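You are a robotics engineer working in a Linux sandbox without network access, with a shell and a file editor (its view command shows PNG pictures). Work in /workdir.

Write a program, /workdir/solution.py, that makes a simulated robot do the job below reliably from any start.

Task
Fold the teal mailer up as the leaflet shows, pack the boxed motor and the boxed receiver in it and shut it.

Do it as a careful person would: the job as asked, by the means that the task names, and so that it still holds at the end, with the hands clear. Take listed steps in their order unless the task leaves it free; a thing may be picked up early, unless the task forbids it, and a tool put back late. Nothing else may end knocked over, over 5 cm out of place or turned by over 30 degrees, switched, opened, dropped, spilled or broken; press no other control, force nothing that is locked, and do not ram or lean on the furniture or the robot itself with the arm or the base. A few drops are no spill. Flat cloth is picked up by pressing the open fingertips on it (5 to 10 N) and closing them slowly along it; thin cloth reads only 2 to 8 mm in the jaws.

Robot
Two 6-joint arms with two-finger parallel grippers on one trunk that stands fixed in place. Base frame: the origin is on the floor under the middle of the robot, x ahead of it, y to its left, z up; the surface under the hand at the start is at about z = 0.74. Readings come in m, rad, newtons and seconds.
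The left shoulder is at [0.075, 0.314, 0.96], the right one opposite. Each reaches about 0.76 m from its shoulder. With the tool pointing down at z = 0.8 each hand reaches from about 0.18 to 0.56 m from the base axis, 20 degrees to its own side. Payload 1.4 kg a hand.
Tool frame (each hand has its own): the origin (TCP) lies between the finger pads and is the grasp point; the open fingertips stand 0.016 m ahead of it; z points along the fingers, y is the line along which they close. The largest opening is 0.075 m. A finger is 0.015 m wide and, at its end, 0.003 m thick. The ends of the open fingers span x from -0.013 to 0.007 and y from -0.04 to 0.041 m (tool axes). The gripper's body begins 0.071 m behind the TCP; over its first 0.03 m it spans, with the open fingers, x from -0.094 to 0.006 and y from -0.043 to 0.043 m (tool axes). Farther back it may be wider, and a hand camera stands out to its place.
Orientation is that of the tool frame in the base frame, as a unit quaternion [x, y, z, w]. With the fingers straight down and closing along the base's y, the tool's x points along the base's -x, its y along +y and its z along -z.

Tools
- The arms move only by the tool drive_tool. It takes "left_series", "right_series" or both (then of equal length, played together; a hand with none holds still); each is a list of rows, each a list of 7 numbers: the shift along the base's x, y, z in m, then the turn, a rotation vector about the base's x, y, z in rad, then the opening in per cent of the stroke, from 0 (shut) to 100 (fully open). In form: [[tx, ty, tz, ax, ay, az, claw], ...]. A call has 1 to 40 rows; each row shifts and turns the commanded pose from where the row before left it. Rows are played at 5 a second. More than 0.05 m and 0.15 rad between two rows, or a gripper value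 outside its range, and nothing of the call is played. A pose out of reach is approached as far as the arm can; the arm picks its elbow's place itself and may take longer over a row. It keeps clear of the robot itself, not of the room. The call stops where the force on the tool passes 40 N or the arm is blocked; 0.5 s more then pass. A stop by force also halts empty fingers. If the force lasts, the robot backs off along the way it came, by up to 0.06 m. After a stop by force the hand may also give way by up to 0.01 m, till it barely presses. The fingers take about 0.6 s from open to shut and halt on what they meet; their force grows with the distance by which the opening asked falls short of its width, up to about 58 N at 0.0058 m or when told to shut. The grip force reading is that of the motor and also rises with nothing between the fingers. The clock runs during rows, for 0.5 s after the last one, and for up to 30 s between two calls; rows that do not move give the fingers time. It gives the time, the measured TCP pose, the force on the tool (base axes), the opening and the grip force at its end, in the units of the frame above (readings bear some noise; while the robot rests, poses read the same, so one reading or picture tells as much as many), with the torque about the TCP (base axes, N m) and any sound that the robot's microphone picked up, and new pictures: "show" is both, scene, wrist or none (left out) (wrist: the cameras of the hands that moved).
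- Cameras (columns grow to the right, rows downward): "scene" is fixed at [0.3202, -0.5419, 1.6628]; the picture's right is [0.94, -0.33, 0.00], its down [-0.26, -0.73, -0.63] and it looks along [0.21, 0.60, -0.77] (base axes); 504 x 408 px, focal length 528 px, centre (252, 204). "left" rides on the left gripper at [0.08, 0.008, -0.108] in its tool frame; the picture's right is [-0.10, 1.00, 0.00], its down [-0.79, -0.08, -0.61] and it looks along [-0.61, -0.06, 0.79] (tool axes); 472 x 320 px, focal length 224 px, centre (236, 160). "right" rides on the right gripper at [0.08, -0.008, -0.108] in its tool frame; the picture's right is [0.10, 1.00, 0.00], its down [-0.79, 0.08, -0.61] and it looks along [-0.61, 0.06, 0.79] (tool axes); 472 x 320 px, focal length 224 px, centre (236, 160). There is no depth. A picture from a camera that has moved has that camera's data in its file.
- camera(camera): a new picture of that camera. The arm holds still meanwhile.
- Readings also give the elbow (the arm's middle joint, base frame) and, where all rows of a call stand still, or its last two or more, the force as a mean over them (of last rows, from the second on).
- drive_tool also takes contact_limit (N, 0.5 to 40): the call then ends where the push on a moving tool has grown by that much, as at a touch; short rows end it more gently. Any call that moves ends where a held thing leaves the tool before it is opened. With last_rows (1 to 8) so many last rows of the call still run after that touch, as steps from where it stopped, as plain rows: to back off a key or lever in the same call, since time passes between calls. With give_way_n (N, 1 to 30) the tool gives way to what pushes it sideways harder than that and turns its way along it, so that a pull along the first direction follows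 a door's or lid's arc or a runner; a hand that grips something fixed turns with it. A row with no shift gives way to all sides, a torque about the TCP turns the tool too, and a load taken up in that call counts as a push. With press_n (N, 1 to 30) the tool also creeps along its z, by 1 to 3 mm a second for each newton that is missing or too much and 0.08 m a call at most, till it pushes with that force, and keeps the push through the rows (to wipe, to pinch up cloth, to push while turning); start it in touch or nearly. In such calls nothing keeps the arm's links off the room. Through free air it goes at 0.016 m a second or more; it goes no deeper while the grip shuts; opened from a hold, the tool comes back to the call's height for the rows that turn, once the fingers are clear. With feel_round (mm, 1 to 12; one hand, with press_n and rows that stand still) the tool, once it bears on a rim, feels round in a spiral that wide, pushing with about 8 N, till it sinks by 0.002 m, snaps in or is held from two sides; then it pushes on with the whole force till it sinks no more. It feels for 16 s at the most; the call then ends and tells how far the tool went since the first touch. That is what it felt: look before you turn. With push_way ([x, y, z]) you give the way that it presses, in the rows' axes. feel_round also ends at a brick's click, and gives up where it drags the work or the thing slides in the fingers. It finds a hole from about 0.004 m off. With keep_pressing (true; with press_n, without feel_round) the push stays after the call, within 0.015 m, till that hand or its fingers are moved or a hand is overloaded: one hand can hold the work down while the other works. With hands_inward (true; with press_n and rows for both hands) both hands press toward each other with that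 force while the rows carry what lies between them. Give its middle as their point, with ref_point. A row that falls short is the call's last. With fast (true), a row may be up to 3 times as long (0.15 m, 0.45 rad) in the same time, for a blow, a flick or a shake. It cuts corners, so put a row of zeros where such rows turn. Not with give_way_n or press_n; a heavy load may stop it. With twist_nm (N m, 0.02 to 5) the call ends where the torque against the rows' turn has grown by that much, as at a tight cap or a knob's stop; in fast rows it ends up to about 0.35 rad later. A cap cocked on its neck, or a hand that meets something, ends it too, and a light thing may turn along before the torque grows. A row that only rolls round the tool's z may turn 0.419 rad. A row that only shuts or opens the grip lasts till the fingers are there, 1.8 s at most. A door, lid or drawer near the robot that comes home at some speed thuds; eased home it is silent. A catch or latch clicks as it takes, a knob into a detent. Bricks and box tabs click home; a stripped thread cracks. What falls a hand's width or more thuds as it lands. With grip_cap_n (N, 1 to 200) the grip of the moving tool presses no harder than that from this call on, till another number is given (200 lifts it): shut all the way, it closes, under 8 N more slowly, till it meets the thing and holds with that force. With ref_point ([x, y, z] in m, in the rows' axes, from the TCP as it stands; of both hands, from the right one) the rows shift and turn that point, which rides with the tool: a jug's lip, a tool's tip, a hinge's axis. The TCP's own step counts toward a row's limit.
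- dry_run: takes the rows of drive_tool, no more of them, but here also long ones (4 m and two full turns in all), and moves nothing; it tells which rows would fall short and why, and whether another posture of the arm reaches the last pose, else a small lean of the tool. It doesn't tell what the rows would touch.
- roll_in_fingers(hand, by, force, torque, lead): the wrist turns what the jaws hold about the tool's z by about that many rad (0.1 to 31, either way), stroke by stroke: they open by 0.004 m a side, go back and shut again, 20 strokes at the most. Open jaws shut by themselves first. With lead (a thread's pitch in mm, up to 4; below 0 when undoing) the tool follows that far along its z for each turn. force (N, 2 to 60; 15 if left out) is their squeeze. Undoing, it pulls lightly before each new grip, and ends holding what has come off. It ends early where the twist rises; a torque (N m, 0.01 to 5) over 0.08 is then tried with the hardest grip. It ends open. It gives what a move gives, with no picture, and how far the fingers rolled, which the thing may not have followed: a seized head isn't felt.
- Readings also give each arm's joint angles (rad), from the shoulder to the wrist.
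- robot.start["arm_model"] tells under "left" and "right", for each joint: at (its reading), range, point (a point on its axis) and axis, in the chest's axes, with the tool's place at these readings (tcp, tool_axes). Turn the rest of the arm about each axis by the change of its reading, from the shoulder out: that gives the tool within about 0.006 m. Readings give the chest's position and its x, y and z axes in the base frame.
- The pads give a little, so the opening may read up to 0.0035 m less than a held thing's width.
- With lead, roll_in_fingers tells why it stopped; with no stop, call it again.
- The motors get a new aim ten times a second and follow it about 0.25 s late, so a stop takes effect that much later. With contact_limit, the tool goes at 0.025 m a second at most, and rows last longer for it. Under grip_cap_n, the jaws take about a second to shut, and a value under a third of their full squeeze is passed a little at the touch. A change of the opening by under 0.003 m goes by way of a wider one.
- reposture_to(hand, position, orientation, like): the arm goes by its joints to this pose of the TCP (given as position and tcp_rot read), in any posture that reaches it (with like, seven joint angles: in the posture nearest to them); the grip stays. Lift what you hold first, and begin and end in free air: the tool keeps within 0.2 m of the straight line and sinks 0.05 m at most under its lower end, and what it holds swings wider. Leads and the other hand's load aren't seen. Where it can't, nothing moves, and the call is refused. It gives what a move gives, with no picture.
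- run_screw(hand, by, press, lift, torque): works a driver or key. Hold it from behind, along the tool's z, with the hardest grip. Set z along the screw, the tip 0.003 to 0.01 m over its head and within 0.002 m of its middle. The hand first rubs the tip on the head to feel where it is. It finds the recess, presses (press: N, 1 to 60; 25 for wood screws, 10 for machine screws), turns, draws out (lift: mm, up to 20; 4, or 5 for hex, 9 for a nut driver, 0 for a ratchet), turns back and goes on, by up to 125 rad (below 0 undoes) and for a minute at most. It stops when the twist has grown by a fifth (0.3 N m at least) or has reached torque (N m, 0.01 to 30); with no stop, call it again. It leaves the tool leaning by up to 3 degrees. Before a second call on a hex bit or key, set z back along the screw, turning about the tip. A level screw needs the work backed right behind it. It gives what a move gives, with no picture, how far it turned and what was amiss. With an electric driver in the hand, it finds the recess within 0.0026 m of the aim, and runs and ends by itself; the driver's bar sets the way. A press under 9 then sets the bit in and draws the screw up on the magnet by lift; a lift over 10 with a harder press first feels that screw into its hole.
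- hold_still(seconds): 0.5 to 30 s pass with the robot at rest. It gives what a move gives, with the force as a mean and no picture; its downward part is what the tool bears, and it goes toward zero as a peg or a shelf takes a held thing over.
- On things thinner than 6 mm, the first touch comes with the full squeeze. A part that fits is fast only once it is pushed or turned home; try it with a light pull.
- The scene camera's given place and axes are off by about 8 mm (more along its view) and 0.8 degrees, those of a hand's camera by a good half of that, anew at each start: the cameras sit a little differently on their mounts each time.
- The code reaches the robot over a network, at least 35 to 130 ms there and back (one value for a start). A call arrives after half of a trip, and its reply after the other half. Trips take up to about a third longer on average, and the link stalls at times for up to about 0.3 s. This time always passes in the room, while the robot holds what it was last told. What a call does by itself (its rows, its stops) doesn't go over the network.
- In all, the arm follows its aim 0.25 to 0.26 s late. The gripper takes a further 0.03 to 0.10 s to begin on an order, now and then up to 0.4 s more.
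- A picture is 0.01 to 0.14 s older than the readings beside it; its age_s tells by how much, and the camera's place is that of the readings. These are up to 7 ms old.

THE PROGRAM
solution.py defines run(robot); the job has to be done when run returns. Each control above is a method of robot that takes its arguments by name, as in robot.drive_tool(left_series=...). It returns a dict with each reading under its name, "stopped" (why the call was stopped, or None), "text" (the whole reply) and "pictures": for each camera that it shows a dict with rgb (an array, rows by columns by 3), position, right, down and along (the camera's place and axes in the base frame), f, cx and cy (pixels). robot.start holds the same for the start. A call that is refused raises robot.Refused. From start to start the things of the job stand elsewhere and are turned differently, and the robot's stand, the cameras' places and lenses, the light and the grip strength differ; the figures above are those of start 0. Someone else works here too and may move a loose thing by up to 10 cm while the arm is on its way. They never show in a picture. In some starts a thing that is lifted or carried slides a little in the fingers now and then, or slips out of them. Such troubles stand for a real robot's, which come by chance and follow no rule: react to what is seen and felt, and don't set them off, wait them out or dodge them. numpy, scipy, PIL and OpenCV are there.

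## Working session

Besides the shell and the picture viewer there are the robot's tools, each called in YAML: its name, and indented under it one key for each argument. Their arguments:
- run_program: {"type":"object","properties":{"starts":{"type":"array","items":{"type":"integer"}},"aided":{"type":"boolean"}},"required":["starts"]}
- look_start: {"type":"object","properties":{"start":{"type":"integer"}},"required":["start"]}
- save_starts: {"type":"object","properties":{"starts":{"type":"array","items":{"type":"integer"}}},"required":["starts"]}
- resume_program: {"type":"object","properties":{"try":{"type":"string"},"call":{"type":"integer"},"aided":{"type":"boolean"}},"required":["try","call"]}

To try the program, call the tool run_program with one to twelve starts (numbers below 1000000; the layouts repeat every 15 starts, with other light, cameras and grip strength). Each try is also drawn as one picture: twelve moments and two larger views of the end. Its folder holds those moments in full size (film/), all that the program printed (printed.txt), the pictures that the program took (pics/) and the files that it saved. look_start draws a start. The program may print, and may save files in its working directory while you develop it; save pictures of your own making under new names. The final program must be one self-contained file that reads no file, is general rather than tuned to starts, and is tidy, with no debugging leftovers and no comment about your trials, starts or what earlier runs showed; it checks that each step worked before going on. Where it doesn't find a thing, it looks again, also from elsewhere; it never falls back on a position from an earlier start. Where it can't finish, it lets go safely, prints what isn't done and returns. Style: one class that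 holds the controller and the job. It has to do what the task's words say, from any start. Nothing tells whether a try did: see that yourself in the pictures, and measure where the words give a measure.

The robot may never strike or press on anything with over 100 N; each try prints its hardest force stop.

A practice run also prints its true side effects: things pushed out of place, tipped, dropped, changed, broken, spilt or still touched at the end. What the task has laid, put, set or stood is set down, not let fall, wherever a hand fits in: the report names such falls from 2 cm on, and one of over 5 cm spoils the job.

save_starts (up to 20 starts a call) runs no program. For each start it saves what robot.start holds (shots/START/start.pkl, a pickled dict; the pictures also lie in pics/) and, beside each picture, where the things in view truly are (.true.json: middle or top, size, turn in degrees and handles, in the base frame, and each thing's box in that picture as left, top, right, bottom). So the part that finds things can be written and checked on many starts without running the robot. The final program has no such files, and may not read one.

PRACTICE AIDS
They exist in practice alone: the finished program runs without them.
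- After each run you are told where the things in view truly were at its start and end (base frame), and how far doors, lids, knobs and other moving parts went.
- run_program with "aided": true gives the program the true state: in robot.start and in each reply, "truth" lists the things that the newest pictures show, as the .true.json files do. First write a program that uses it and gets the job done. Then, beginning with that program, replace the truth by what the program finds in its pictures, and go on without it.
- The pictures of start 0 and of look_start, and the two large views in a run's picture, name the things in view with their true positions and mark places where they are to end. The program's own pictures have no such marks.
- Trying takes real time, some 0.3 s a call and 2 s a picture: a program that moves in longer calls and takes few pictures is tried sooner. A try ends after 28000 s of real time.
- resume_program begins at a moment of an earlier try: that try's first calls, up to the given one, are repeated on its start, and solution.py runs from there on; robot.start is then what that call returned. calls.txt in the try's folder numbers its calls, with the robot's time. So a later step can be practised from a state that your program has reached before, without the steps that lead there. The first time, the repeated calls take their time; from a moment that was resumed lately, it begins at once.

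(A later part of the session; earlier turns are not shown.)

```bash
cd /workdir/src; cat 4_lay.py 5_tools.py 6_walls.py
```

```text
    # ---- Laying things out ----

    def find_blank(self, views=None):
        """Look for the flat blank all over the mat."""
        for number in range(2 * len(LOOKOUTS)):
            views = views or self.survey(number)
            start = self.search(views, np.r_[450, 0, 0, self.state[3:]], 280, range(0, 360, 6))
            for view in views:
                view.doubt = view.doubt * (3 if self.sightings else 10)
            fit = self.fit(views, start, np.diag(np.r_[100, 100, .01, [1e-6] * (len(PANELS) - 1)]), (16, 12, 8, 5, 3, 2, 1.2, .8))
            self.log('found', fit.state[:2], np.degrees(fit.state[2]), fit.share, fit.sought.sum(), self.peek())  #D
            if fit.share > .6:
                self.state[:3], self.spread[:3, :3] = fit.state[:3], np.diag([9, 9, 4e-4])
                self.spread[:3, 3:], self.spread[3:, :3] = 0, 0
                for arm in self.arms.values():
                    arm.goal = self.true_pose(arm, arm.wanted)
                return
            views = None
        raise Failed('the blank is nowhere to be seen')

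    def map_mat(self, views):
        """Find how far the bare mat goes, and choose where on it the mailer is to be folded."""
        votes = 0
        for view in views:
            near, farther = (cv2.dilate(self.silhouette(view, self.state), np.ones((size, size))) for size in (13, 35))
            red, _, blue = np.moveaxis(view.rgb, 2, 0)
            warmth, seen = (red - blue) / (red + blue + 10), (near == 0) & (view.hidden == 0)
            if (seen & (farther > 0)).sum() > 200:
                usual = np.median(warmth[seen & (farther > 0)])
                votes = votes + usual * self.from_above(view, np.where(warmth < .45 * usual, 1, -1) * seen, (500, 0), 500, 5, 0)
        foreign = np.uint8((votes > 0) & (np.arange(201) > 86)[:, None])
        foreign = cv2.morphologyEx(cv2.morphologyEx(foreign, cv2.MORPH_CLOSE, np.ones((3, 3))), cv2.MORPH_OPEN, np.ones((13, 13)))
        self.room_map = 5 * cv2.distanceTransform(1 - foreign, cv2.DIST_L2, 5)
        outline = np.c_[self.edge_points, np.zeros(len(self.edge_points))]
        self.target = next(((x, 0) for x in range(405, 350, -5) if self.room(carry(self.square_frame((x, 0)), outline)).min() > 12), (350, 0))
        self.log('target', self.target, 'room', self.room(np.array([[450, 0], [530, 230], [530, -230]])))  #D
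        cv2.imwrite('room.png', np.uint8(np.dstack([foreign * 255, np.clip(votes * 300 + 128, 0, 255), np.clip(self.room_map, 0, 255)]))[::-1, ::-1])  #D

    def room(self, points):
        """How far points on the mat are from its far and side ends and from the leaflet."""
        return self.sample(self.room_map, (points[:, 1::-1] + (500, 0)) / 5)

    def next_stroke(self, state):
        """The frame about the blank's middle, and where the next stroke is to take it: x, y and yaw."""
        now = np.r_[carry(self.mailer(state), BLANK_MIDDLE)[:2], state[2]]
        final = carry(self.square_frame(self.target), BLANK_MIDDLE)[:2]
        swing = wrap(-np.pi / 2 - state[2], 2 * np.pi)
        if abs(swing) > .45:
            places = final - np.outer(np.arange(0, 61, 5), (1, 0))
            final = places[np.argmax(np.minimum(self.room(places), 228))]
            cramped = self.room(now[None])[0] < 215 and np.linalg.norm(now[:2] - final) > 25
            swing = 0 if cramped else np.clip(swing, -1.05, 1.05)
        return now, np.r_[final, now[2] + swing]

    def state_about(self, middle):
        return np.r_[carry(self.mailer(middle), -BLANK_MIDDLE)[:2], middle[2], self.state[3:]]

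    def merit(self, name, spots):
        """By how much a box at each spot would be in the way of the blank, the hands or other things (0 or below)."""
        local = carry(np.linalg.inv(self.square_frame(self.target)), np.c_[spots, np.full(len(spots), TABLE)])
        gaps = [np.linalg.norm(np.maximum(np.abs(local[:, :2] - (0, y)) - half, 0), axis=1) - 30 for y, half in HAND_ZONES]
        gaps += [np.linalg.norm(spots - place[:2], axis=1) - 100 for other, place in self.boxes.items() if other != name]
        outline, state = np.c_[self.edge_points, np.zeros(len(self.edge_points))][::3], self.state
        for _ in range(6 if self.angle('back') < 30 else 0):
            for middle in np.linspace(*self.next_stroke(state), 8):
                state = self.state_about(middle)
                gaps.append(2 * np.linalg.norm(spots[:, None] - carry(self.mailer(state), outline)[:, :2], axis=2).min(1) - 90)
        return np.minimum(np.min(gaps, axis=0), 0)

    def in_nook(self, side, nook, axes, middle, gap=0, height=0):
        """A waypoint with the shut fingertips in a nook of the blank, whose middle is at x, y and yaw."""
        seat = carry(self.mailer(self.state_about(middle)), (*nook[:2], 0) + gap * turn(Z, nook[2]) @ X)
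        return self.at(side, (height + self.ahead(axes, Z)) * Z - 3 * axes[:, 0], axes, origin=self.square_frame(seat))

    def choose_nooks(self, start, end):
        """Each hand's nook and attitude for a stroke, so that the hands stay side by side."""
        def slant(pair):
            line = np.arctan2(pair[0][1] - pair[1][1], pair[0][0] - pair[1][0])
            return max(abs(wrap(line + middle[2] + np.pi / 2, 2 * np.pi)) for middle in (start, end))

        for pair in sorted((pair[::order] for pair in NOOKS for order in (1, -1)), key=slant)[:3]:
            holds = {side: (nook, axes) for side, nook in zip(HANDS, pair)
                     for axes in (attitude(*angles) for angles in NOOK_ATTITUDES[::-1])
                     if all(self.reachable(side, self.in_nook(side, nook, axes, middle, 14, height))
                            for middle in (start, end) for height in (0, 50))}
            if len(holds) == 2 and slant(pair) < 1.1:
                return holds
        return None

    def slide_blank(self):
        """Take the flat blank between both hands' fingertips and slide it a stroke towards the target."""
        def finger(side, share, gap, height=0, down=0, squeeze=0, drag=0):
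            point, soon, inner = (self.in_nook(side, *holds[side], start + (end - start) * (share + later), gap - deeper, height)
                                  for later, deeper in ((0, 0), (.01, 0), (0, 1)))
            way, inward = ((other.pose - point.pose)[:3, 3] for other in (soon, inner))
            point.push = drag * way / (np.linalg.norm(way) + .01) + squeeze * inward - down * Z
            return point

        def go(pace, *steps):
            self.move({side: [finger(side, *step) for step in steps] for side in HANDS}, pace)

        def follow(pace, *steps):
            self.steer({side: [finger(side, *step) for step in steps] for side in HANDS}, pace, 45, (22, 22, 0))

        start, goal = self.next_stroke(self.state)
        for part in ((1, 1, 1), (1, 1, .5), (1, 1, 0), (.5, .5, 0)):
            end = start + (goal - start) * part
            holds = self.choose_nooks(start, end)
            if holds:
                break
        self.require(holds, 'the blank is out of reach')
        self.log('stroke', start, end, [h[0] for h in holds.values()])  #D
        go(35, (0, 14, 50), (0, 14, 10))
        go(4, (0, 14, 0), (0, 14, 0, 3.5))
        follow(4, *[(0, 0, 0, 3.5, 2.5)] * 3)
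        count = 2 + int(np.linalg.norm((end - start) * (1, 1, 170)) / 15)
        follow(7, *[(min(1, number / count), 0, 0, 3.5, 1.5, 2) for number in range(1, count + 3)])
        go(5, (1, 0, 0, 2), (1, 10, 0, 1, -1), (1, 14, 15))
        origin = self.square_frame(end)
        self.move({side: [self.here(side, 35 * Z), self.at(side, (100, -70, 100), attitude(20, 40, 20), origin=origin)] for side in HANDS})
        self.state = self.state_about(end)
        self.find_blank([self.take(side) for side in HANDS])

    def squareness(self):
        """By how many mm the blank lies within its tolerance of the target."""
        start, end = self.next_stroke(self.state)
        return 10 - max(170 * abs(end[2] - start[2]), np.linalg.norm(end[:2] - start[:2]))
    # ---- Handling card ----

    def lie(self, side, name, degrees=None):
        """Where a panel's flat coordinates lie for the right hand, at its own or another angle."""
        panel = name if name in BLANK else (name, side)
        state = self.state.copy()
        if degrees is not None:
            state[2 + PANELS.index(panel)] = np.radians(degrees)
        mirror = np.diag([side, 1., 1, 1])
        return mirror @ np.linalg.inv(self.mailer()) @ self.panel_frames(state)[0][PANELS.index(panel)] @ mirror

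    @staticmethod
    def ahead(axes, way, finger=None):
        """How far the end of the shut fingers, or of one finger, reaches along `way` from its middle."""
        return np.abs(way @ axes) @ (6, 2.5 if finger is None else 1.25, 0)

    def against(self, side, name, point, axes, push=(0, 0, 0), gap=0):
        """A waypoint with the shut fingertips behind a point of a panel and the fingers just touching
        its outer face or its edge; `push` is in the panel's axes."""
        panel = self.lie(side, name)
        local = FINGER_EDGES @ (panel[:3, :3].T @ axes).T + (*point, 0)
        behind = self.panel_at(local[:, :2]) == 1 + PANELS.index(name if name in BLANK else (name, RIGHT))
        return self.at(side, carry(panel, (*point, -gap - local[behind, 2].max())), axes, push=panel[:3, :3] @ push)

    def hold(self, side, place, axes, force=15):
        """Pin the card to the table with shut fingers."""
        x, y, z = place
        z += self.ahead(axes, Z)
        self.move({side: [self.at(side, (x, y, z) - axes[:, 2] * 45, axes), self.at(side, (x, y, z + 6), axes)]})
        self.move({side: [self.at(side, (x, y, z), axes), self.at(side, (x, y, z), axes, push=-force * Z)]}, 4)

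    def let_go(self, side, back=15):
        self.move({side: [self.here(side), self.here(side, 6 * Z),
                          self.here(side, -back * self.arms[side].goal[:3, 2])]}, 12)

    def pry(self, side, name, edge, outward, axes, degrees, force, opening=60):
        """Lift a flat panel by the friction of one fingertip on its edge."""
        lower = axes[:, 1] * -np.sign(axes[2, 1]) * (opening / 2 + 1.25)
        offset = outward * self.ahead(axes, outward, 1) + Z * self.ahead(axes, Z, 1) - lower

        def go(pace, *steps):
            path = []
            for angle, gap, rise, inward, up in steps:
                panel = self.lie(side, name, angle)
                path.append(self.at(side, carry(panel, edge) + offset + gap * outward + rise * Z, axes, opening,
                                    panel[:3, :3] @ (up * Z - inward * outward)))
            self.move({side: path}, pace)

        go(35, (0, 12, 35, 0, 0), (0, 7, 6, 0, 0))
        self.look(side)
        go(4, (0, 7, 0, 0, 0), (0, 7, 0, 0, -4))
        go(3, (0, 0, 0, 2.5, -4), (0, 0, 0, force + 2.5, -3.5))
        go(3, (0, 0, 0, force, -1), (0, 0, 0, force, 0),
           *[(angle, 0, 0, force, force * .4) for angle in np.linspace(0, degrees, 5)[1:]])
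        self.log(self.peek(side))  #D
        go(6, (degrees * .6, 0, 0, force / 2, 0), (degrees / 2, 0, 0, 0, 0), (degrees / 2, 20, 0, 0, 0))

    def note(self, side, name, degrees, doubt=8):
        self.expect(name if name in BLANK else (name, side), degrees, doubt)

    def pinch(self, side, name, degrees, point, axes, opening=0, back=0, **options):
        """A waypoint with the fingers about a panel that stands at this angle; `axes` are given for the flat panel."""
        panel = self.lie(side, name, degrees)
        return self.at(side, carry(panel, (*point, CARD / 2) - back * axes[:, 2]), panel[:3, :3] @ axes, opening, **options)

    def shifted(self, side, point, shift):
        """A waypoint shifted along the mailer's axes, without its push."""
        shift = self.mailer()[:3, :3] @ (np.array(shift) * (side, 1, 1))
        return SimpleNamespace(pose=frame(place=shift) @ point.pose, opening=point.opening, push=np.zeros(3))
    # ---- Front and back walls, and their ears ----

    def tipped(self, y, degrees):
        """The mailer's frame when it is tipped about a line on the table; above 0 its lid rises."""
        return self.mailer() @ hinge(X, Y * y, np.radians(degrees))

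    def tip_up(self, side, x, degrees):
        """Tip the mailer's front up by pressing the leaning back wall down. Gives the way back."""
        def presser(share, gap=0):
            place = carry(self.lie(side, 'back', self.angle('back') - share * degrees), (x, 90, CARD + 3 + gap))
            return self.at(side, place, attitude(14, 45, 85))

        self.move({side: [presser(0, 40), presser(0, 8)]})
        self.move({side: [presser(share) for share in np.linspace(0, 1, 6)]}, 6)
        return [presser(.5), presser(0, 5), presser(0, 40)]

    def lift_back_ear(self):
        """Pry up the right ear of the back wall."""
        self.hold(LEFT, (10, 20, CARD), attitude(35, 70, 10), 16)
        self.pry(RIGHT, 'back ear', (119, 68, 0), X, attitude(8, 90, 0, -18), 48, 5 + (0, -1, 1)[self.tries % 3])
        self.note(RIGHT, 'back ear', 11)
        self.move({RIGHT: [self.at(RIGHT, (160, 72, 45), attitude(48, 90, 0, 5), 24)]})
        self.look(RIGHT)
        self.let_go(LEFT, 30)

    def start_back_wall(self):
        """Take the raised ear between the fingers, and lift the back wall by it."""
        axes = attitude(48, 90, 0, 5)
        above = axes[:, 1] * np.sign(axes[2, 1]) * 13

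        def scoop(x, z, push=0):
            return self.at(RIGHT, (x, 72, z) + above, axes, 24, -push * X)

        def grip(degrees, opening, back=0):
            self.expect('back', degrees, 5)
            place = carry(self.lie(RIGHT, 'back ear', 42), (97, 72, CARD / 2))
            tool = turn(X, degrees) @ axes
            return self.at(RIGHT, place - back * tool[:, 2], tool, opening)

        self.move({RIGHT: [self.at(RIGHT, (160, 72, 45), axes, 24)]})
        self.hold(LEFT, (-30, 15, CARD), attitude(48, 0, 90), 18)
        self.move({RIGHT: [scoop(140, 22), scoop(126, 4)]})
        self.move({RIGHT: [scoop(102, 3, 1.5)]}, 4)
        self.move({RIGHT: [grip(0, 10), grip(0, 0)]}, 3)
        self.move({RIGHT: [grip(degrees, 0) for degrees in (10, 20, 30, 40)]}, 5)
        self.move({RIGHT: [grip(20, 0), grip(20, 20), grip(20, 20, 45)]}, 6)
        self.note(RIGHT, 'back ear', 21)
        self.expect('back', 15, 6)
        self.look(RIGHT)
        self.let_go(LEFT, 30)

    def raise_back_wall(self):
        def poker(degrees, force, gap=0):
            angles = [np.interp(degrees, (15, 60, 90, 120), column)
                      for column in zip((55, 70, 0), (55, 85, 0), (52, 95, 0), (50, 100, 15))]
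            self.expect('back', degrees, 8)
            self.expect('lid', force * 7, 4)
            return self.against(RIGHT, 'tuck', (np.interp(degrees, (50, 100), (54, 40)), 198), attitude(*angles),
                                force * np.array([0, -.3, 1]), gap)

        start = self.angle('back')
        under = poker(start, 0, 5)
        self.hold(LEFT, (-30, 15, CARD), attitude(48, 0, 90), 18)
        self.move({RIGHT: [self.shifted(RIGHT, under, (80, -40, 60)), self.shifted(RIGHT, under, (30, -3, 12))]})
        self.move({RIGHT: [under]}, 6)
        self.move({RIGHT: [poker(degrees, 1.5) for degrees in np.linspace(start + 5, 112, 10)]}, 10)
        self.wait(.5 + 4 * self.tries)
        self.log('poked', self.peek(RIGHT))  #D
        self.move({RIGHT: [poker(*step) for step in [(100, 1.2), (85, .8), (70, .4), (60, 0)]]}, 15)
        self.move({RIGHT: [self.shifted(RIGHT, poker(60, 0), (45, 0, 35)),
                           self.at(RIGHT, (150, 50, 200), attitude(40, 80, 10)),
                           self.at(RIGHT, (190, -20, 130), attitude(35, 70, 20))]})
        self.expect('back', 50, 10)
        self.expect('lid', 8, 5)
        self.let_go(LEFT, 40)
        self.move({LEFT: [self.at(LEFT, (60, 10, 110), attitude(25, 55, 60))]})
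        self.look(RIGHT, LEFT)

    def raise_front_wall(self, most=112):
        rest, axes = self.angle('back'), attitude(90, 0, 90, -15)

        def grip(tip, slope, opening=0, back=0, down=0):
            return self.pinch(RIGHT, 'front', slope - tip, (35, -80), axes, opening, back,
                              origin=self.tipped(44.5, -tip), push=turn(X, tip) @ Z * -down)

        tip = rest - 3
        release = self.tip_up(LEFT, 50, tip)
        self.move({RIGHT: [grip(tip, tip, 50, 70)]})
        self.log('tipped', self.peek(RIGHT, 0))  #D
        self.move({RIGHT: [grip(tip, tip, 50), grip(tip, tip, 25), grip(tip, tip)]}, 8)
        self.require(self.arms[RIGHT].width > 1.2, 'the fingers missed the front wall')
        self.move({LEFT: release + [self.at(LEFT, (140, 40, 130), attitude(25, 70, 45))]}, 20)
        self.log('pinched', self.arms[RIGHT].width, self.peek(LEFT))  #D
        self.move({RIGHT: [grip(tip * (1 - share), tip + (62 - tip) * min(1, 2 * share), down=3) for share in (.25, .5, .75, 1)]}, 8)
        self.log('down', self.peek(LEFT))  #D
        self.move({RIGHT: [grip(0, slope, down=6) for slope in np.linspace(70, most, 5)]}, 8)
        self.log('most', self.peek(LEFT))  #D
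        self.move({RIGHT: [grip(0, 90, down=3), grip(0, 70, down=1), grip(0, 58), grip(0, 58, 30), grip(0, 58, 30, 60)]}, 12)
        self.expect('front', most / 2, 8)
        self.look(RIGHT, LEFT, shift=8)

    def crease_front_wall(self):
        """Fold the front wall as far as it goes and hold it there, so that it springs back to near upright."""
        def poker(degrees, force=0, gap=0):
            self.expect('front', degrees, 8)
            return self.against(RIGHT, 'front', (48, -88), attitude(32, 25, 75, -12), force * Z, gap)

        behind = poker(self.angle('front'), gap=6)
        self.move({LEFT: [self.at(LEFT, (75, 15, 100), attitude(35, 75, 45))]})
        self.hold(LEFT, (30, 25, CARD), attitude(35, 75, 45), 18)
        self.move({RIGHT: [self.shifted(RIGHT, behind, (15, -20, 40)), behind]}, 15)
        self.move({RIGHT: [poker(degrees, 3) for degrees in range(75, 126, 12)] + [poker(132, 4), poker(141, 6 + 1.5 * self.tries)]}, 6)
        self.log('creased', self.peek(LEFT))  #D
        self.wait(12)
        self.move({RIGHT: [poker(degrees, (degrees - 80) / 25) for degrees in range(125, 79, -15)]
                   + [poker(76, gap=6), self.shifted(RIGHT, poker(76, gap=6), (15, -15, 50))]}, 10)
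        self.expect('front', 83, 8)
        self.let_go(LEFT, 80)
        self.look(RIGHT, LEFT, shift=8)

    def fold_ear(self, side, wall):
        """Fold an ear nearly flat and hold it there, so that it springs back to square."""
        name, rest = wall + ' ear', self.angle(wall)
        point, first, last = {'front': ((108, -66), (40, 92, -25, -8), (40, 92, -25, -8)),
                              'back': ((109, 72), (55, 102, -5, -21), (55, 90, -15, -25))}[wall]
        start = self.angle((name, side))

        def poker(degrees, force=0, gap=0):
            self.note(side, name, degrees)
            self.expect(wall, rest + (wall == 'back') * force * 6 * np.cos(np.radians(degrees)), 3)
            axes = attitude(*np.add(first, np.clip(degrees / 45, 0, 1) * np.subtract(last, first)))
            return self.against(side, name, point, axes, force * Z, gap)

        behind = poker(start, gap=5)
        self.move({side: [self.shifted(side, behind, (60, -10, 50)), self.shifted(side, behind, (32, 0, 6))]})
        self.move({side: [behind]}, 6)
        self.move({side: [poker(degrees, 1.8) for degrees in np.linspace(start + 8, 152, 12)]}, 6)
        self.wait(10)
        self.move({side: [poker(130, 1.1), poker(108, .5), poker(90), poker(82, gap=6)]}, 10)
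        self.move({side: [self.shifted(side, poker(82, gap=6), (45, -5, 30))]})
        self.note(side, name, 88)
        self.look(side)

    def pin(self, side, tipped=0):
        """Hold the mailer's floor down for the other hand, after bringing it back from being tipped."""
        def finger(degrees, height, shift=(0, 0, 0), lean=.33, force=0):
            place = carry(np.linalg.inv(self.mailer()) @ self.tipped(44.5, -degrees), (20, 2, height))
            return self.at(side, place + shift, turn(X, -lean * degrees) @ attitude(14, 60, 0), push=-force * Z)

        self.move({side: [finger(tipped, 9, (12, .6 * tipped - 8, 75), 0), finger(tipped, 17)]})
        self.move({side: [finger(degrees, 8) for degrees in np.linspace(tipped, 0, 4)[:4 if tipped else 1]]
                   + [finger(0, 4.5), finger(0, 4.5, force=16)]}, 6)

    def stand_by(self, side):
        self.move({side: [self.at(side, (190, -20, 130), attitude(30, 70, 20), origin=self.square_frame(self.state))]})

    def fold_ears(self, side):
        self.slide_mailer(self.target)
        rest = self.angle('front')
        self.stand_by(side)
        self.hold_front_wall(-side)
        for wall in ('front', 'back'):
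            if self.angle((wall + ' ear', side)) < 75:
                self.fold_ear(side, wall)
        self.release(-side, -44.5, 89 - rest)
        self.expect('front', rest, 5)
        self.inspect()

    def hold_front_wall(self, side, degrees=89):
        """Take the front wall between the fingers, stand it upright and press it down on the table."""
        def grip(degrees, opening=0, back=0, down=0):
            self.expect('front', degrees, 3)
            return self.pinch(side, 'front', degrees, (38, -80), attitude(90, 0, 90, -40), opening, back, push=-down * Z)

        rest = self.angle('front')
        self.move({side: [grip(rest, 30, 80), grip(rest, 30, 40)]})
        self.move({side: [grip(rest, 30), grip(rest, 12), grip(rest, 0), grip(rest, 0)]}, 10)
        self.move({side: [grip(degrees, down=3), grip(degrees, down=12)]}, 5)
```

```bash
cd /workdir/src; cat 7_sides.py 8_run.py dev.py
```

```text
    # ---- Side walls ----

    def strip(self, side):
        return [self.angle((name, side)) for name in ('outer', 'top', 'inner')]

    def note_strip(self, side, *degrees):
        for name, value in zip(('outer', 'top', 'inner'), degrees):
            self.note(side, name, value, 8 if name == 'outer' else 4)

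    def lift_strip(self, side):
        """Get the fingertips under a side strip while the mailer is tipped, and crease its outer wall."""
        def poker(degrees, force=0, gap=0):
            self.note_strip(side, degrees, force * 3, force * 2)
            return self.against(side, 'inner', (185, -8), attitude(50, 90, 0, -20), force * Z, gap)

        self.slide_mailer(self.target)
        under = self.at(side, (187, -10, 9), attitude(50, 90, 0, -20))
        self.move({side: [self.shifted(side, under, (70, 0, 90)), self.shifted(side, under, (60, 0, 30))]})
        self.move({-side: [self.at(-side, (40, 50, 140), attitude(14, 45, 70))]})
        release = self.tip_up(-side, 28, self.angle('back') - 5)
        self.move({side: [self.shifted(side, under, (30, 0, 3)), under]}, 12)
        self.move({-side: release + [self.at(-side, (35, 65, 125), attitude(14, 60, 50))]}, 15)
        self.pin(-side, self.angle('back'))
        self.move({side: [poker(degrees, 1.4) for degrees in range(20, 91, 10)]}, 8)
        self.log('raised', self.peek(-side))  #D
        self.move({side: [poker(70, .7), poker(48), poker(40, gap=10)]}, 14)
        self.move({side: [self.shifted(side, poker(40, gap=10), (45, 0, 15))]})
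        self.note_strip(side, 41, 1, 1)
        self.look(side, -side, shift=8)
        self.let_go(-side, 110)
        self.inspect()

    def wrap_strip(self, side):
        """Lead the strip over the ears with one finger, then squeeze its tab into the slot."""
        def finger(angles, normal=0, push=(0, 0, 0), gap=0, opening=58):
            self.note_strip(side, *angles)
            opening = min(opening, .7 * sum(angles))
            panel = self.lie(side, 'inner')
            tilt = np.interp(sum(angles), (90, 135, 160, 195, 220, 240), (48, 50, 40, 31, 18, 4))
            axes = attitude(tilt, 90, 0, np.interp(sum(angles), (100, 200), (-20, -32)))
            place = carry(panel, (188, -8, -gap - self.ahead(axes, panel[:3, 2], 1)))
            return self.at(side, place + turn(Y, tilt) @ X * opening / 2, axes, opening, panel[:3, 2] * normal + push)

        def jaws(opening, height=21, outside=86, down=0):
            return self.at(side, (outside - max(opening, 10) / 2, 2, height), attitude(-1, 90, 0, -32), opening, -down * Z)

        rest = self.strip(side)
        start = finger(rest, gap=5)
        self.move({side: [self.shifted(side, start, (35, 0, -5))]})
        self.move({side: [start]}, 10)
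        for group in [[((60, 3, 2), 1), ((75, 4, 3), 1.3), ((89, 6, 5), 1.6), ((90, 16, 12), 2.6),
                       ((90, 35, 11), 2.2), ((90, 55, 9), 1.8, -.5 * X), ((90, 75, 10), 1.5, -X)],
                      [((89, 92, 18), 1.8, -X), ((88, 92, 40), 2), ((88, 90, 60), 2)]]:
            self.move({side: [finger(np.maximum(angles, rest), *step) for angles, *step in group]}, 5)
            self.log(group[-1][0], self.peek(-side))  #D
        self.move({side: [finger((88, 90, 60), 2, opening=opening) for opening in (50, 42, 36)]}, 5)
        self.move({side: [jaws(28), jaws(28), jaws(22), jaws(22), jaws(16), jaws(16)]}, 5)
        for opening in (12.3, 11.4, 10.7, 10, 9.3, 8.5):
            self.move({side: [jaws(opening + 4, 27)] * 2 + [jaws(opening, 27)] * 2 + [jaws(opening, 23, down=3), jaws(opening, 17, down=4)]
                       + [jaws(opening + 4, 17, down=4)] * 4}, 3)
            self.log(opening, self.peek(-side))  #D
            if self.clicked:
                break
        self.move({side: [jaws(30, outside=95)] * 3}, 5)
        self.log('open', self.peek(-side))  #D
        self.move({side: [jaws(30, 90, 95)]}, 12)
        self.note_strip(side, 89, 82, 97)

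    def press_wall(self, side):
        """Press a side wall's top level, so that its tab goes home and its creases take a set."""
        def presser(height, force=0):
            return self.at(side, (77, 0, height + 3), attitude(0, 90, 0, -32), push=-force * Z)

        self.move({side: [presser(85), presser(85), presser(68)]}, 15)
        self.move({side: [presser(61), presser(61, 12)]}, 3)
        self.log('pressed', self.peek(-side))  #D
        self.wait(8)
        self.move({side: [presser(61), presser(90)]}, 8)
        self.note_strip(side, 89, 87, 92)

    def lean_lid(self, side):
        """Bend the lid back, out of the hands' way."""
        def finger(degrees, force=0, gap=0):
            self.expect('lid', degrees, 6)
            panel = self.lie(side, 'tuck')
            return self.at(side, carry(panel, (42, 213, CARD + 3 + gap)), attitude(48, 45, 40), push=-force * panel[:3, 2])

        rest = self.angle('lid')
        self.move({side: [finger(rest, gap=45), finger(rest, gap=8)]})
        self.move({side: [finger(degrees, 1.3) for degrees in np.linspace(rest - 8, -42, 5)]}, 10)
        self.wait(6)
        self.move({side: [finger(-25, .5), finger(-10), finger(-10, gap=45)]}, 15)
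        self.expect('lid', -20, 8)

    def hold_back_wall(self, side):
        """Take the back wall by an ear, stand it upright and press the ear, and the floor's far side, down."""
        def grip(degrees, opening=0, back=0, down=0):
            self.expect('back', degrees, 3)
            return self.pinch(side, 'back ear', 90, (105, 73), axes, opening, back, push=-down * Z)

        rest = self.angle('back')
        self.expect('back', 90, 3)
        axes = self.lie(side, 'back ear', 90)[:3, :3].T @ attitude(-2, 90, 0, -47)
        self.move({side: [grip(rest, 30, 90), grip(rest, 30, 45)]})
        self.move({side: [grip(rest, 30), grip(rest, 12), grip(rest, 0), grip(rest, 0)]}, 10)
        self.move({side: [grip(degrees, down=5) for degrees in np.linspace(rest, 91, 5)] + [grip(91, down=18)]}, 6)
        self.note(side, 'back ear', 90, 4)

    def lean_aside(self, side, degrees):
        """Lean a holding hand towards its own side, to make room for the other."""
        arm = self.arms[side]
        pose = nudge(arm.goal, np.r_[0, 0, 0, side * np.radians(degrees) * self.mailer()[:3, 1]])
        self.move({side: [SimpleNamespace(pose=pose, opening=arm.opening, push=arm.force)]}, 3)

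    def clamp(self, side):
        """Hold the mailer by the top of a finished side wall."""
        def jaws(height, opening, down=0):
            return self.at(side, (79.7, -6 - (height - 46) * .25, height), attitude(1.5, 90, 0, -52), opening, -down * Z)

        self.move({side: [jaws(100, 34), jaws(70, 34), jaws(46, 34)]}, 20)
        self.move({side: [jaws(46, 16), jaws(46, 4), jaws(46, 4), jaws(46, 4, 8)]})

    def release(self, side, crease=0, degrees=0):
        """Let go of a wall, after easing it back about its crease so that it does not snap."""
        arm, origin = self.arms[side], self.mailer()
        pose = origin @ hinge(X, Y * crease, np.radians(degrees)) @ np.linalg.inv(origin) @ self.true_pose(arm, arm.joints)
        self.move({side: [SimpleNamespace(pose=pose, opening=arm.opening, push=-down * Z) for down in (3, 1)]}, 3)
        self.move({side: [self.here(side, opening=opening) for opening in (8, 8, 12, 12, 18, 18)]})
        self.move({side: [self.here(side, 40 * Z - 35 * pose[:3, 2])]}, 15)

    def carry_mailer(self, side, target):
        """Slide the held mailer until it lies square at the target."""
        arm, start, end = self.arms[side], self.mailer(), self.square_frame(target)
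        held = np.linalg.inv(start) @ self.true_pose(arm, arm.joints)
        self.move({side: [SimpleNamespace(pose=origin @ held, opening=arm.opening, push=-Z) for origin in (start, end)]}, 6)
        self.state[:3] = *target, -np.pi / 2


    def slide_mailer(self, target):
        """Take the mailer by its front wall and slide it to a place, unless it lies about there."""
        swing = wrap(self.state[2] + np.pi / 2, 2 * np.pi)
        if np.linalg.norm(np.r_[self.state[:2] - target, 150 * swing]) > 26 and self.closing() < 15:
            side = LEFT if 250 * swing + self.state[1] + target[1] > 0 else RIGHT
            self.log('slide mailer', side, target)  #D
            self.stand_by(-side)
            self.hold_front_wall(side, self.angle('front'))
            self.carry_mailer(side, target)
            self.release(side)
            self.inspect()

    # ---- The job ----

    @staticmethod
    def require(condition, trouble):
        if not condition:
            raise Failed(trouble)

    def inspect(self, shift=8):
        """Look at the mailer with both hands, from other places if that does not show it."""
        for number, (place, angles) in enumerate(LID_INSPECTIONS if self.angle('tuck') > 20 else INSPECTIONS):
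            self.travel({side: [self.at(side, place, attitude(*angles), origin=self.square_frame(self.state))] for side in HANDS})
            with suppress(Failed):
                if self.look(RIGHT, LEFT, *[0][:number], shift=shift * (1 + number)):
                    return
            self.loosen()
        raise Failed('the mailer is not as it should be')

    def loosen(self):
        """Allow for creases that do not stand where they were left."""
        for panel in PANELS[1:]:
            self.expect(panel, self.angle(panel), 8 if abs(self.angle(panel)) > 5 else 2)

    def retreat(self):
        """Let go gently with both hands and draw them back."""
        for side, arm in self.arms.items():
            opening = min(STROKE, arm.width + 14) if arm.opening < arm.width - 1.2 else arm.opening
            for shift in (0 * Z, 0 * Z, 20 * Z - 35 * arm.goal[:3, 2], max(0, TABLE + 80 - arm.goal[2, 3]) * Z):
                with suppress(Failed):
                    self.move({side: [self.here(side, shift, opening)] * 2}, 12, grip_cap_n=200)
        for side in HANDS:
            self.resume_aim(side)

    def recover(self):
        """After a mishap: get clear, see how the mailer is, and right it if it has tipped onto its back."""
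        self.retreat()
        self.loosen()
        try:
            self.inspect()
        except Failed:
            if not 30 < self.angle('back') < 65:
                raise
            self.pin(LEFT, self.angle('back'))
            self.let_go(LEFT, 110)
            self.inspect()

    def achieve(self, aim, step, margin, slack=0, tries=4):
        """Repeat a step until its margin is above 0; at the last try, above minus `slack`."""
        for self.tries in range(tries):
            if margin() > 0:
                break
            try:
                step()
            except Failed as trouble:
                print(f'{aim}: {trouble}')
                self.log('TROUBLE', aim, trouble, getattr(MailerJob, 'unreach', '') if 'reach' in str(trouble) else '')  #D
                self.recover()
            self.log('TRY', aim, self.tries, 'margin %.1f' % margin())  #D
        self.require(margin() > -slack, aim)

    def beyond(self, degrees, *panels):
        """The margin by which some creases all stand beyond an angle."""
        return lambda: min(map(self.angle, panels)) - degrees

    def lay_out(self):
        self.find_blank()
        self.calibrate(FIRST_VIEWS)
        views = self.survey(1)
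        self.find_blank(views)
        self.map_mat(views + self.survey(2))
        for name in BOXES:
            self.find_box(name, views)
        self.clear_mat()
        self.mark('cleared')  #D
        self.find_blank()
        self.achieve('lay the blank square', self.slide_blank, self.squareness, 10, 12)
        self.calibrate(CLOSE_VIEWS)

    def begin_back_wall(self):
        if self.squareness() < -15:
            self.slide_blank()
        elif self.angle(('back ear', RIGHT)) < 8:
            self.lift_back_ear()
        else:
            self.start_back_wall()

    def raise_walls(self):
        self.achieve('lift the back wall', self.begin_back_wall, self.beyond(9, 'back'), tries=10)
        self.achieve('raise the back wall', self.raise_back_wall, self.beyond(44, 'back'), 5)
        self.mark('back')  #D
        self.achieve('raise the front wall', self.raise_front_wall, self.beyond(35, 'front'))
        self.achieve('stand the front wall upright', self.crease_front_wall, self.beyond(81, 'front'), 6, 3)

    def fold_all_ears(self):
        for side, name in HANDS.items():
            self.achieve(f'fold the {name} ears in', partial(self.fold_ears, side),
                         self.beyond(75, ('front ear', side), ('back ear', side)), 15, 3)

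    def lift_strips(self):
        for side, name in HANDS.items():
            self.achieve(f'raise the {name} wall', partial(self.lift_strip, side), self.beyond(25, ('outer', side)))

    def close_wall(self, side):
        """Fold a side strip over the ears and into its slot, while the other hand holds the mailer."""
        self.slide_mailer(self.target)
        self.stand_by(side)
        if side == RIGHT:
            self.hold_back_wall(LEFT)
            if self.angle('lid') > -10:
                self.look(side, shift=6)
                self.lean_lid(side)
                self.stand_by(side)
            self.lean_aside(LEFT, 4)
        else:
            self.clamp(RIGHT)
        self.look(side, shift=6)
        if not self.clicked or sum(self.strip(side)) < 235:
            self.clicked = False
            self.wrap_strip(side)
            self.look(side)
        if sum(self.strip(side)) > 235:
            self.press_wall(side)
        self.stand_by(side)
        if side == RIGHT:
            self.release(LEFT, 44.5, -10)
            self.expect('back', 79, 5)
        else:
            self.carry_mailer(RIGHT, self.target)
            self.release(RIGHT)
        self.inspect()

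    def close_walls(self):
        self.target = PACKING_PLACE
        for side, name in HANDS.items():
            self.clicked = False
            self.achieve(f'lock the {name} wall', partial(self.close_wall, side),
                         lambda: sum(self.strip(side)) - 240 - 100 * (not self.clicked), tries=3)
            self.mark(name)  #D

    def pack(self):
        for name in BOXES:
            self.achieve(f'put the {name} in the mailer', partial(self.pack_box, name), partial(self.depth_in_mailer, name), tries=9)

    def crease_wing(self, side):
        self.slide_mailer(self.target)
        self.hold_front_wall(-side, self.angle('front'))
        self.look(side)
        self.fold_wing(side)
        self.stand_by(side)
        self.release(-side)
        self.inspect()

    def crease_tuck(self):
        self.slide_mailer(self.target)
        if self.angle('tuck') < 20:
            self.hold_front_wall(RIGHT, self.angle('front'))
            self.look(LEFT)
        self.fold_tuck(LEFT)
        self.inspect()

    def fold_flaps(self):
        for side, name in HANDS.items():
            self.achieve(f'fold the {name} wing in', partial(self.crease_wing, side), self.beyond(86, ('wing', side)), 6, 3)
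        self.mark('wings')  #D
        self.achieve('fold the tuck flap', self.crease_tuck, self.beyond(50, 'tuck'), 15, 3)

    def tuck_in(self):
        if self.angle('tuck') < 35:
            self.crease_tuck()
        self.close_lid(RIGHT)

    def shut(self):
        self.achieve('shut the lid', self.tuck_in, lambda: self.closing() - 76, tries=3)

    def finish(self):
        self.achieve('square the walls', self.square_up, self.beyond(85, 'front', 'back'), 10, 3)

    def run(self, first=0):
        steps = [self.lay_out, self.raise_walls, self.fold_all_ears, self.lift_strips, self.close_walls,
                 self.pack, self.fold_flaps, self.shut, self.finish]
        for number, step in list(enumerate(steps))[first:]:
            try:
                step()
            except Failed as reason:
                print('Not done:', reason)
                self.log('FAILED', step.__name__, reason, getattr(MailerJob, 'unreach', '') if 'reach' in str(reason) else '')  #D
                self.retreat()
                break
            self.mark(f's{number + 1}')  #D
        self.log('END', self.peek(RIGHT, LEFT, 0))  #D
    # ---- development ----
    calls = 0
    clicked = False
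    tries = 0
    verbose = False
    truth = {}
    out = None

    def log(self, *a):
        if MailerJob.out is None:
            MailerJob.out = open('log.txt', 'w')
        f = lambda v: np.array2string(v, precision=1, suppress_small=True, max_line_width=200) if isinstance(v, np.ndarray) else (f'{v:.2f}' if isinstance(v, float) else str(v))
        print(self.calls, *map(f, a), file=MailerJob.out, flush=True)

    def keep_truth(self, reply):
        for t in reply.get('truth') or []:
            self.truth[t['name']] = dict(t, call=self.calls)

    def true_angles(self, since):
        out = {}
        for p in PANELS[1:]:
            n = p if isinstance(p, str) else HANDS[p[1]] + ' ' + p[0]
            n = n.replace('wing', 'lid wing').replace('top', 'wall top').replace('outer', 'outer wall').replace('inner', 'inner wall')
            n = {'front': 'front wall', 'back': 'back wall', 'tuck': 'tuck flap'}.get(n, n)
            t = self.truth.get('teal mailer ' + n)
            if t and t['call'] > since:
                out[p] = t['now']
        return out

    @staticmethod
    def short(p):
        return p if isinstance(p, str) else 'RL'[p[1] < 0] + ''.join(w[0] for w in p[0].split())

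    def trace(self, paths):
        M = self.mailer()
        if getattr(self, 'leaned', 0) > .03:
            self.log('LEAN', list(paths), np.degrees(self.leaned))
        self.leaned = 0
        for side in paths if self.verbose or self.reading['stopped'] or 'heard' in self.reading['text'] or 'approached' in self.reading['text'] else ():
            arm = self.arms[side]
            mirror = np.array([side, 1, 1])
            err = (self.true_pose(arm, arm.joints)[:3, 3] - arm.goal[:3, 3]) @ M[:3, :3] * mirror
            ex = [l[:260].replace("out of reach, approached as far as the arm can","OOR") for l in self.reading['text'].split('\n') if not l.startswith(('left_', 'right_', 'left joints', 'right joints', 'time_s', 'chest', 'stops so far'))]
            self.log(' ', arm.name[0], self.tip(side), 'e', err, 'F', self.felt(side) @ M[:3, :3] * mirror, 'w%.0f' % arm.width, *ex, *(['GAP %.0f' % self.gap()] if self.gap() < 35 else []))

    def mark(self, name):
        import pickle
        d = {k: v for k, v in vars(self).items() if k not in ('robot', 'reading', 'panel_map', 'edge_points', 'edge_normals', 'edge_owners', 'edge_is_cut')}
        pickle.dump(d, open(f'mark_{name}.pkl', 'wb'))
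        self.log('MARK', name, 't=%.0f' % self.reading['time_s'])

    def overlay(self, view, state, name):
        im = cv2.resize(np.uint8(255 * (view.rgb / 255) ** .8), None, fx=2, fy=2, interpolation=cv2.INTER_CUBIC)
        if hasattr(view, 'hits') and len(view.hits) == len(view.edges.points):
            for p, h in zip(self.visible_edges(view, state).pixels if 0 else view.edges.pixels, view.hits):
                cv2.circle(im, tuple(np.int32((p * 2 + .5) * 8)), 8, (255, 255, 0) if h else (255, 0, 0), -1, shift=3)
        cv2.drawContours(im, cv2.findContours(cv2.resize(view.hidden, None, fx=2, fy=2), cv2.RETR_LIST, cv2.CHAIN_APPROX_SIMPLE)[0], -1, (120, 120, 255))
        cv2.imwrite(name, im[..., ::-1])

    def save_look(self, views, spread, true):
        import pickle
        vs = [dict(vars(v), rgb=np.uint8(v.rgb), teal=None, tint=None, evidence=None) for v in views]
        pickle.dump((vs, self.state.copy(), spread, true), open(f'look_{self.calls:03d}.pkl', 'wb'))

    def report(self, views, fit, true):
        d = (fit.state[:2] - self.state[:2])
        a = np.degrees(fit.state[3:]); sd = np.degrees(np.sqrt(np.diag(fit.spread)[3:]))
        txt = ' '.join(f"{self.short(p)}={v:.0f}" + (f"~{s:.0f}" if s > 2.5 else '') + (f"({true[p]:.0f})" if p in true else '') for p, v, s in zip(PANELS[1:], a, sd) if abs(v) > 2.5 or abs(true.get(p, 0)) > 1.5)
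        self.log('LOOK', [v.side for v in views], '%.2f/%d' % (fit.share, fit.sought.sum()), fit.state[:2], '%.1f' % wrap(np.degrees(fit.state[2])), 'd', d, txt)
        for v in views:
            self.overlay(v, fit.state, f'v{self.calls:03d}_{HANDS.get(v.side, "scene")[0]}.jpg')

    def log_box(self, name, views, score, place):
        t = self.truth.get('boxed ' + name)
        if place is None:
            return self.log('BOX', name, 'none')
        self.log('BOX', name, [v.side for v in views], '%.2f' % score, place[:2], '%.0f' % np.degrees(place[2]), *([
            'err', place[:2] - np.array(t['centre'][:2]) * 1e3, '%.0f' % wrap(np.degrees(place[2]) - t['yaw'], 90 if name == 'motor' else 180),
            'z', t['foot_top_z'], 'OLD' * (t['call'] < self.calls - 2)] if t else []))

    def peek(self, *sides):
        since = self.calls
        for side in sides:
            self.calls += 1
            self.keep_truth(self.robot.camera(camera=HANDS.get(side, 'scene')))
        t = self.truth.get('teal mailer', {})
        return ' '.join([str(t.get('centre')), str(t.get('yaw'))] + [f'{self.short(p)}={a:.1f}' for p, a in self.true_angles(since).items() if abs(a) > .45])

    _clouds = {}

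    def cloud(self, w):
        from scipy.spatial import ConvexHull
        w = int(round(w / 5) * 5)
        if w not in self._clouds:
            P = []
            for piece in self.hand_shape(w):
                for t in piece[ConvexHull(piece).simplices].astype(float):
                    n = int(max(np.linalg.norm(t[0] - t[1]), np.linalg.norm(t[0] - t[2]), np.linalg.norm(t[1] - t[2])) / 9) + 1
                    P += [t[0] + (t[1] - t[0]) * i / n + (t[2] - t[0]) * j / n for i in range(n + 1) for j in range(n + 1 - i)]
            P = np.array(P)
            self._clouds[w] = P[np.unique(np.round(P / 8), axis=0, return_index=True)[1]]
        return self._clouds[w]

    def body(self, arm, joints):
        pose, p, ax = self.chain(arm, joints)
        links = np.vstack([np.linspace(a, b, 14) for a, b in [(p[2], p[3]), (p[3], p[4]), (p[4], p[5]), (p[4] - 30 * ax[4], p[4] + 30 * ax[4])]])
        return carry(pose, self.cloud(arm.width)), links

    def gap(self, joints=None):
        from scipy.spatial import cKDTree
        if joints is None:
            shift = lambda arm: self.true_pose(arm, arm.joints) @ np.linalg.inv(self.chain(arm, arm.joints)[0])
            a, b = [[carry(shift(arm), q) for q in self.body(arm, arm.joints)] for arm in self.arms.values()]
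        else:
            a, b = [self.body(arm, q) for arm, q in zip(self.arms.values(), joints)]
        return min(cKDTree(a[i]).query(b[k], distance_upper_bound=160)[0].min() - 36 * (i + k) for i in (0, 1) for k in (0, 1))
```

```bash
cd /workdir; L(){ sed 's/  */ /g; s/\[ /[/g; s/ \]/]/g' runs/106_start$1/log.txt | awk -v a=$2 -v b=$3 '$1>=a && $1<=b' | cut -c1-330; }; echo 33; L 33 245 285; echo; echo 41; L 41 245 275; grep -n "^26[0-4]" runs/106_start33/calls.txt | cut -c1-250
```

```text
33
248 LOOK [-1, 1] 0.41/302 [409.8 -1.2] -91.6 d [-0.4 -4.6] front=81(81) back=41(43) lid=11(9) Rfe=101(96) Rbe=85(84) Ro=40(39) Lfe=89~7(92) Lbe=91(88) Lo=34(41)
252 LOOK [1, -1] 0.61/514 [410.7 0.4] -91.5 d [0.6 -3.1] front=82 back=42 lid=11 Rfe=101(96) Rbe=85(84) Ro=39(39) Lfe=89~7(92) Lbe=91(88) Lo=42(41)
252 TRY raise the left wall 0 margin 17.2
252 MARK s4 t=544
257 LOOK [1] 0.78/194 [407.9 7.1] -94.0 d [-2.9 6.7] front=82(81) back=88(89) lid=11(9) Rfe=100 Rbe=86 Ro=39 Lfe=89~7(92) Lbe=90~4(93) Lo=42(40)
263 l [75.9 23.5 32.2] e [1.6 4.7 2.6] F [-0.5 -0.6 -18.1] w2 stopped in row 4 (left hand): the arm was blocked; the commanded pose is now the measured one
263 TROUBLE lock the right wall an arm was stopped on its way 
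276 LOOK [1, -1] 0.15/276 [542.6 43.2] -136.1 d [134.7 36.1] front=84~4(77) back=84~6 lid=-24~6 Rfe=100~8(96) Rbe=86~6(84) Ro=42(38) Lfe=89~8(91) Lbe=90~8(88) Lo=156~6(40)
280 LOOK [1, -1, 0] 0.23/476 [484.4 12.] -137.9 d [76.5 5.] front=100~6(77) back=123(46) lid=-22~4 Rfe=100~8(96) Rbe=76~4(84) Ro=48(38) Lfe=89~8(91) Lbe=90~8(88) Lo=47(40)
284 LOOK [1, -1, 0] 0.48/581 [394.6 4.8] -86.8 d [-13.3 -2.3] front=114(77) back=14 lid=-20 Rfe=99~7(96) Rbe=83(84) Ro=159~6(38) Lfe=91~6(91) Lbe=102~5(88) Lo=138~6(40)
284 FAILED close_walls the mailer is not as it should be 

41
247 LOOK [-1, 1] 0.49/331 [404.1 1.7] -89.4 d [0.1 -5.2] front=80(80) back=41(43) lid=11(8) Rfe=94~3(93) Rbe=88(86) Ro=39(39) Lfe=94~4(95) Lbe=91(88) Lo=37(40) Lt=3~3(1) Li=3~3(1)
251 LOOK [1, -1] 0.65/524 [404.6 3.3] -89.8 d [0.6 -3.5] front=80 back=41 lid=11 Rfe=95(93) Rbe=88(86) Ro=39(39) Lfe=88~7(95) Lbe=91(88) Lo=41(40)
251 TRY raise the left wall 0 margin 15.9
251 MARK s4 t=526
256 LOOK [1] 0.86/195 [398.2 9.5] -91.9 d [-6.5 6.2] front=80(80) back=87(88) lid=11(8) Rfe=94 Rbe=88 Ro=38 Lfe=88~7(95) Lbe=90~4(92) Lo=41(39)
262 l [75.3 24.6 27.2] e [0.7 1.8 -2.4] F [-0.3 -0. -19.1] w2 stopped in row 4 (left hand): the arm was blocked; the commanded pose is now the measured one
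262 TROUBLE lock the right wall an arm was stopped on its way 
275 LOOK [1, -1] 0.25/371 [476.4 -24.4] -34.1 d [78.2 -33.9] front=92(78) back=58 lid=135 Rfe=94~8(93) Rbe=88~8(86) Ro=152~6(38) Lfe=88~8(92) Lbe=90~8(88) Lo=56(38) Lt=8~3(1)
260:260 575.5 s hold_still
261:261 578.2 s drive_tool
262:262 580.2 s drive_tool
263:263 582.1 s drive_tool
264:264 583.4 s drive_tool
```

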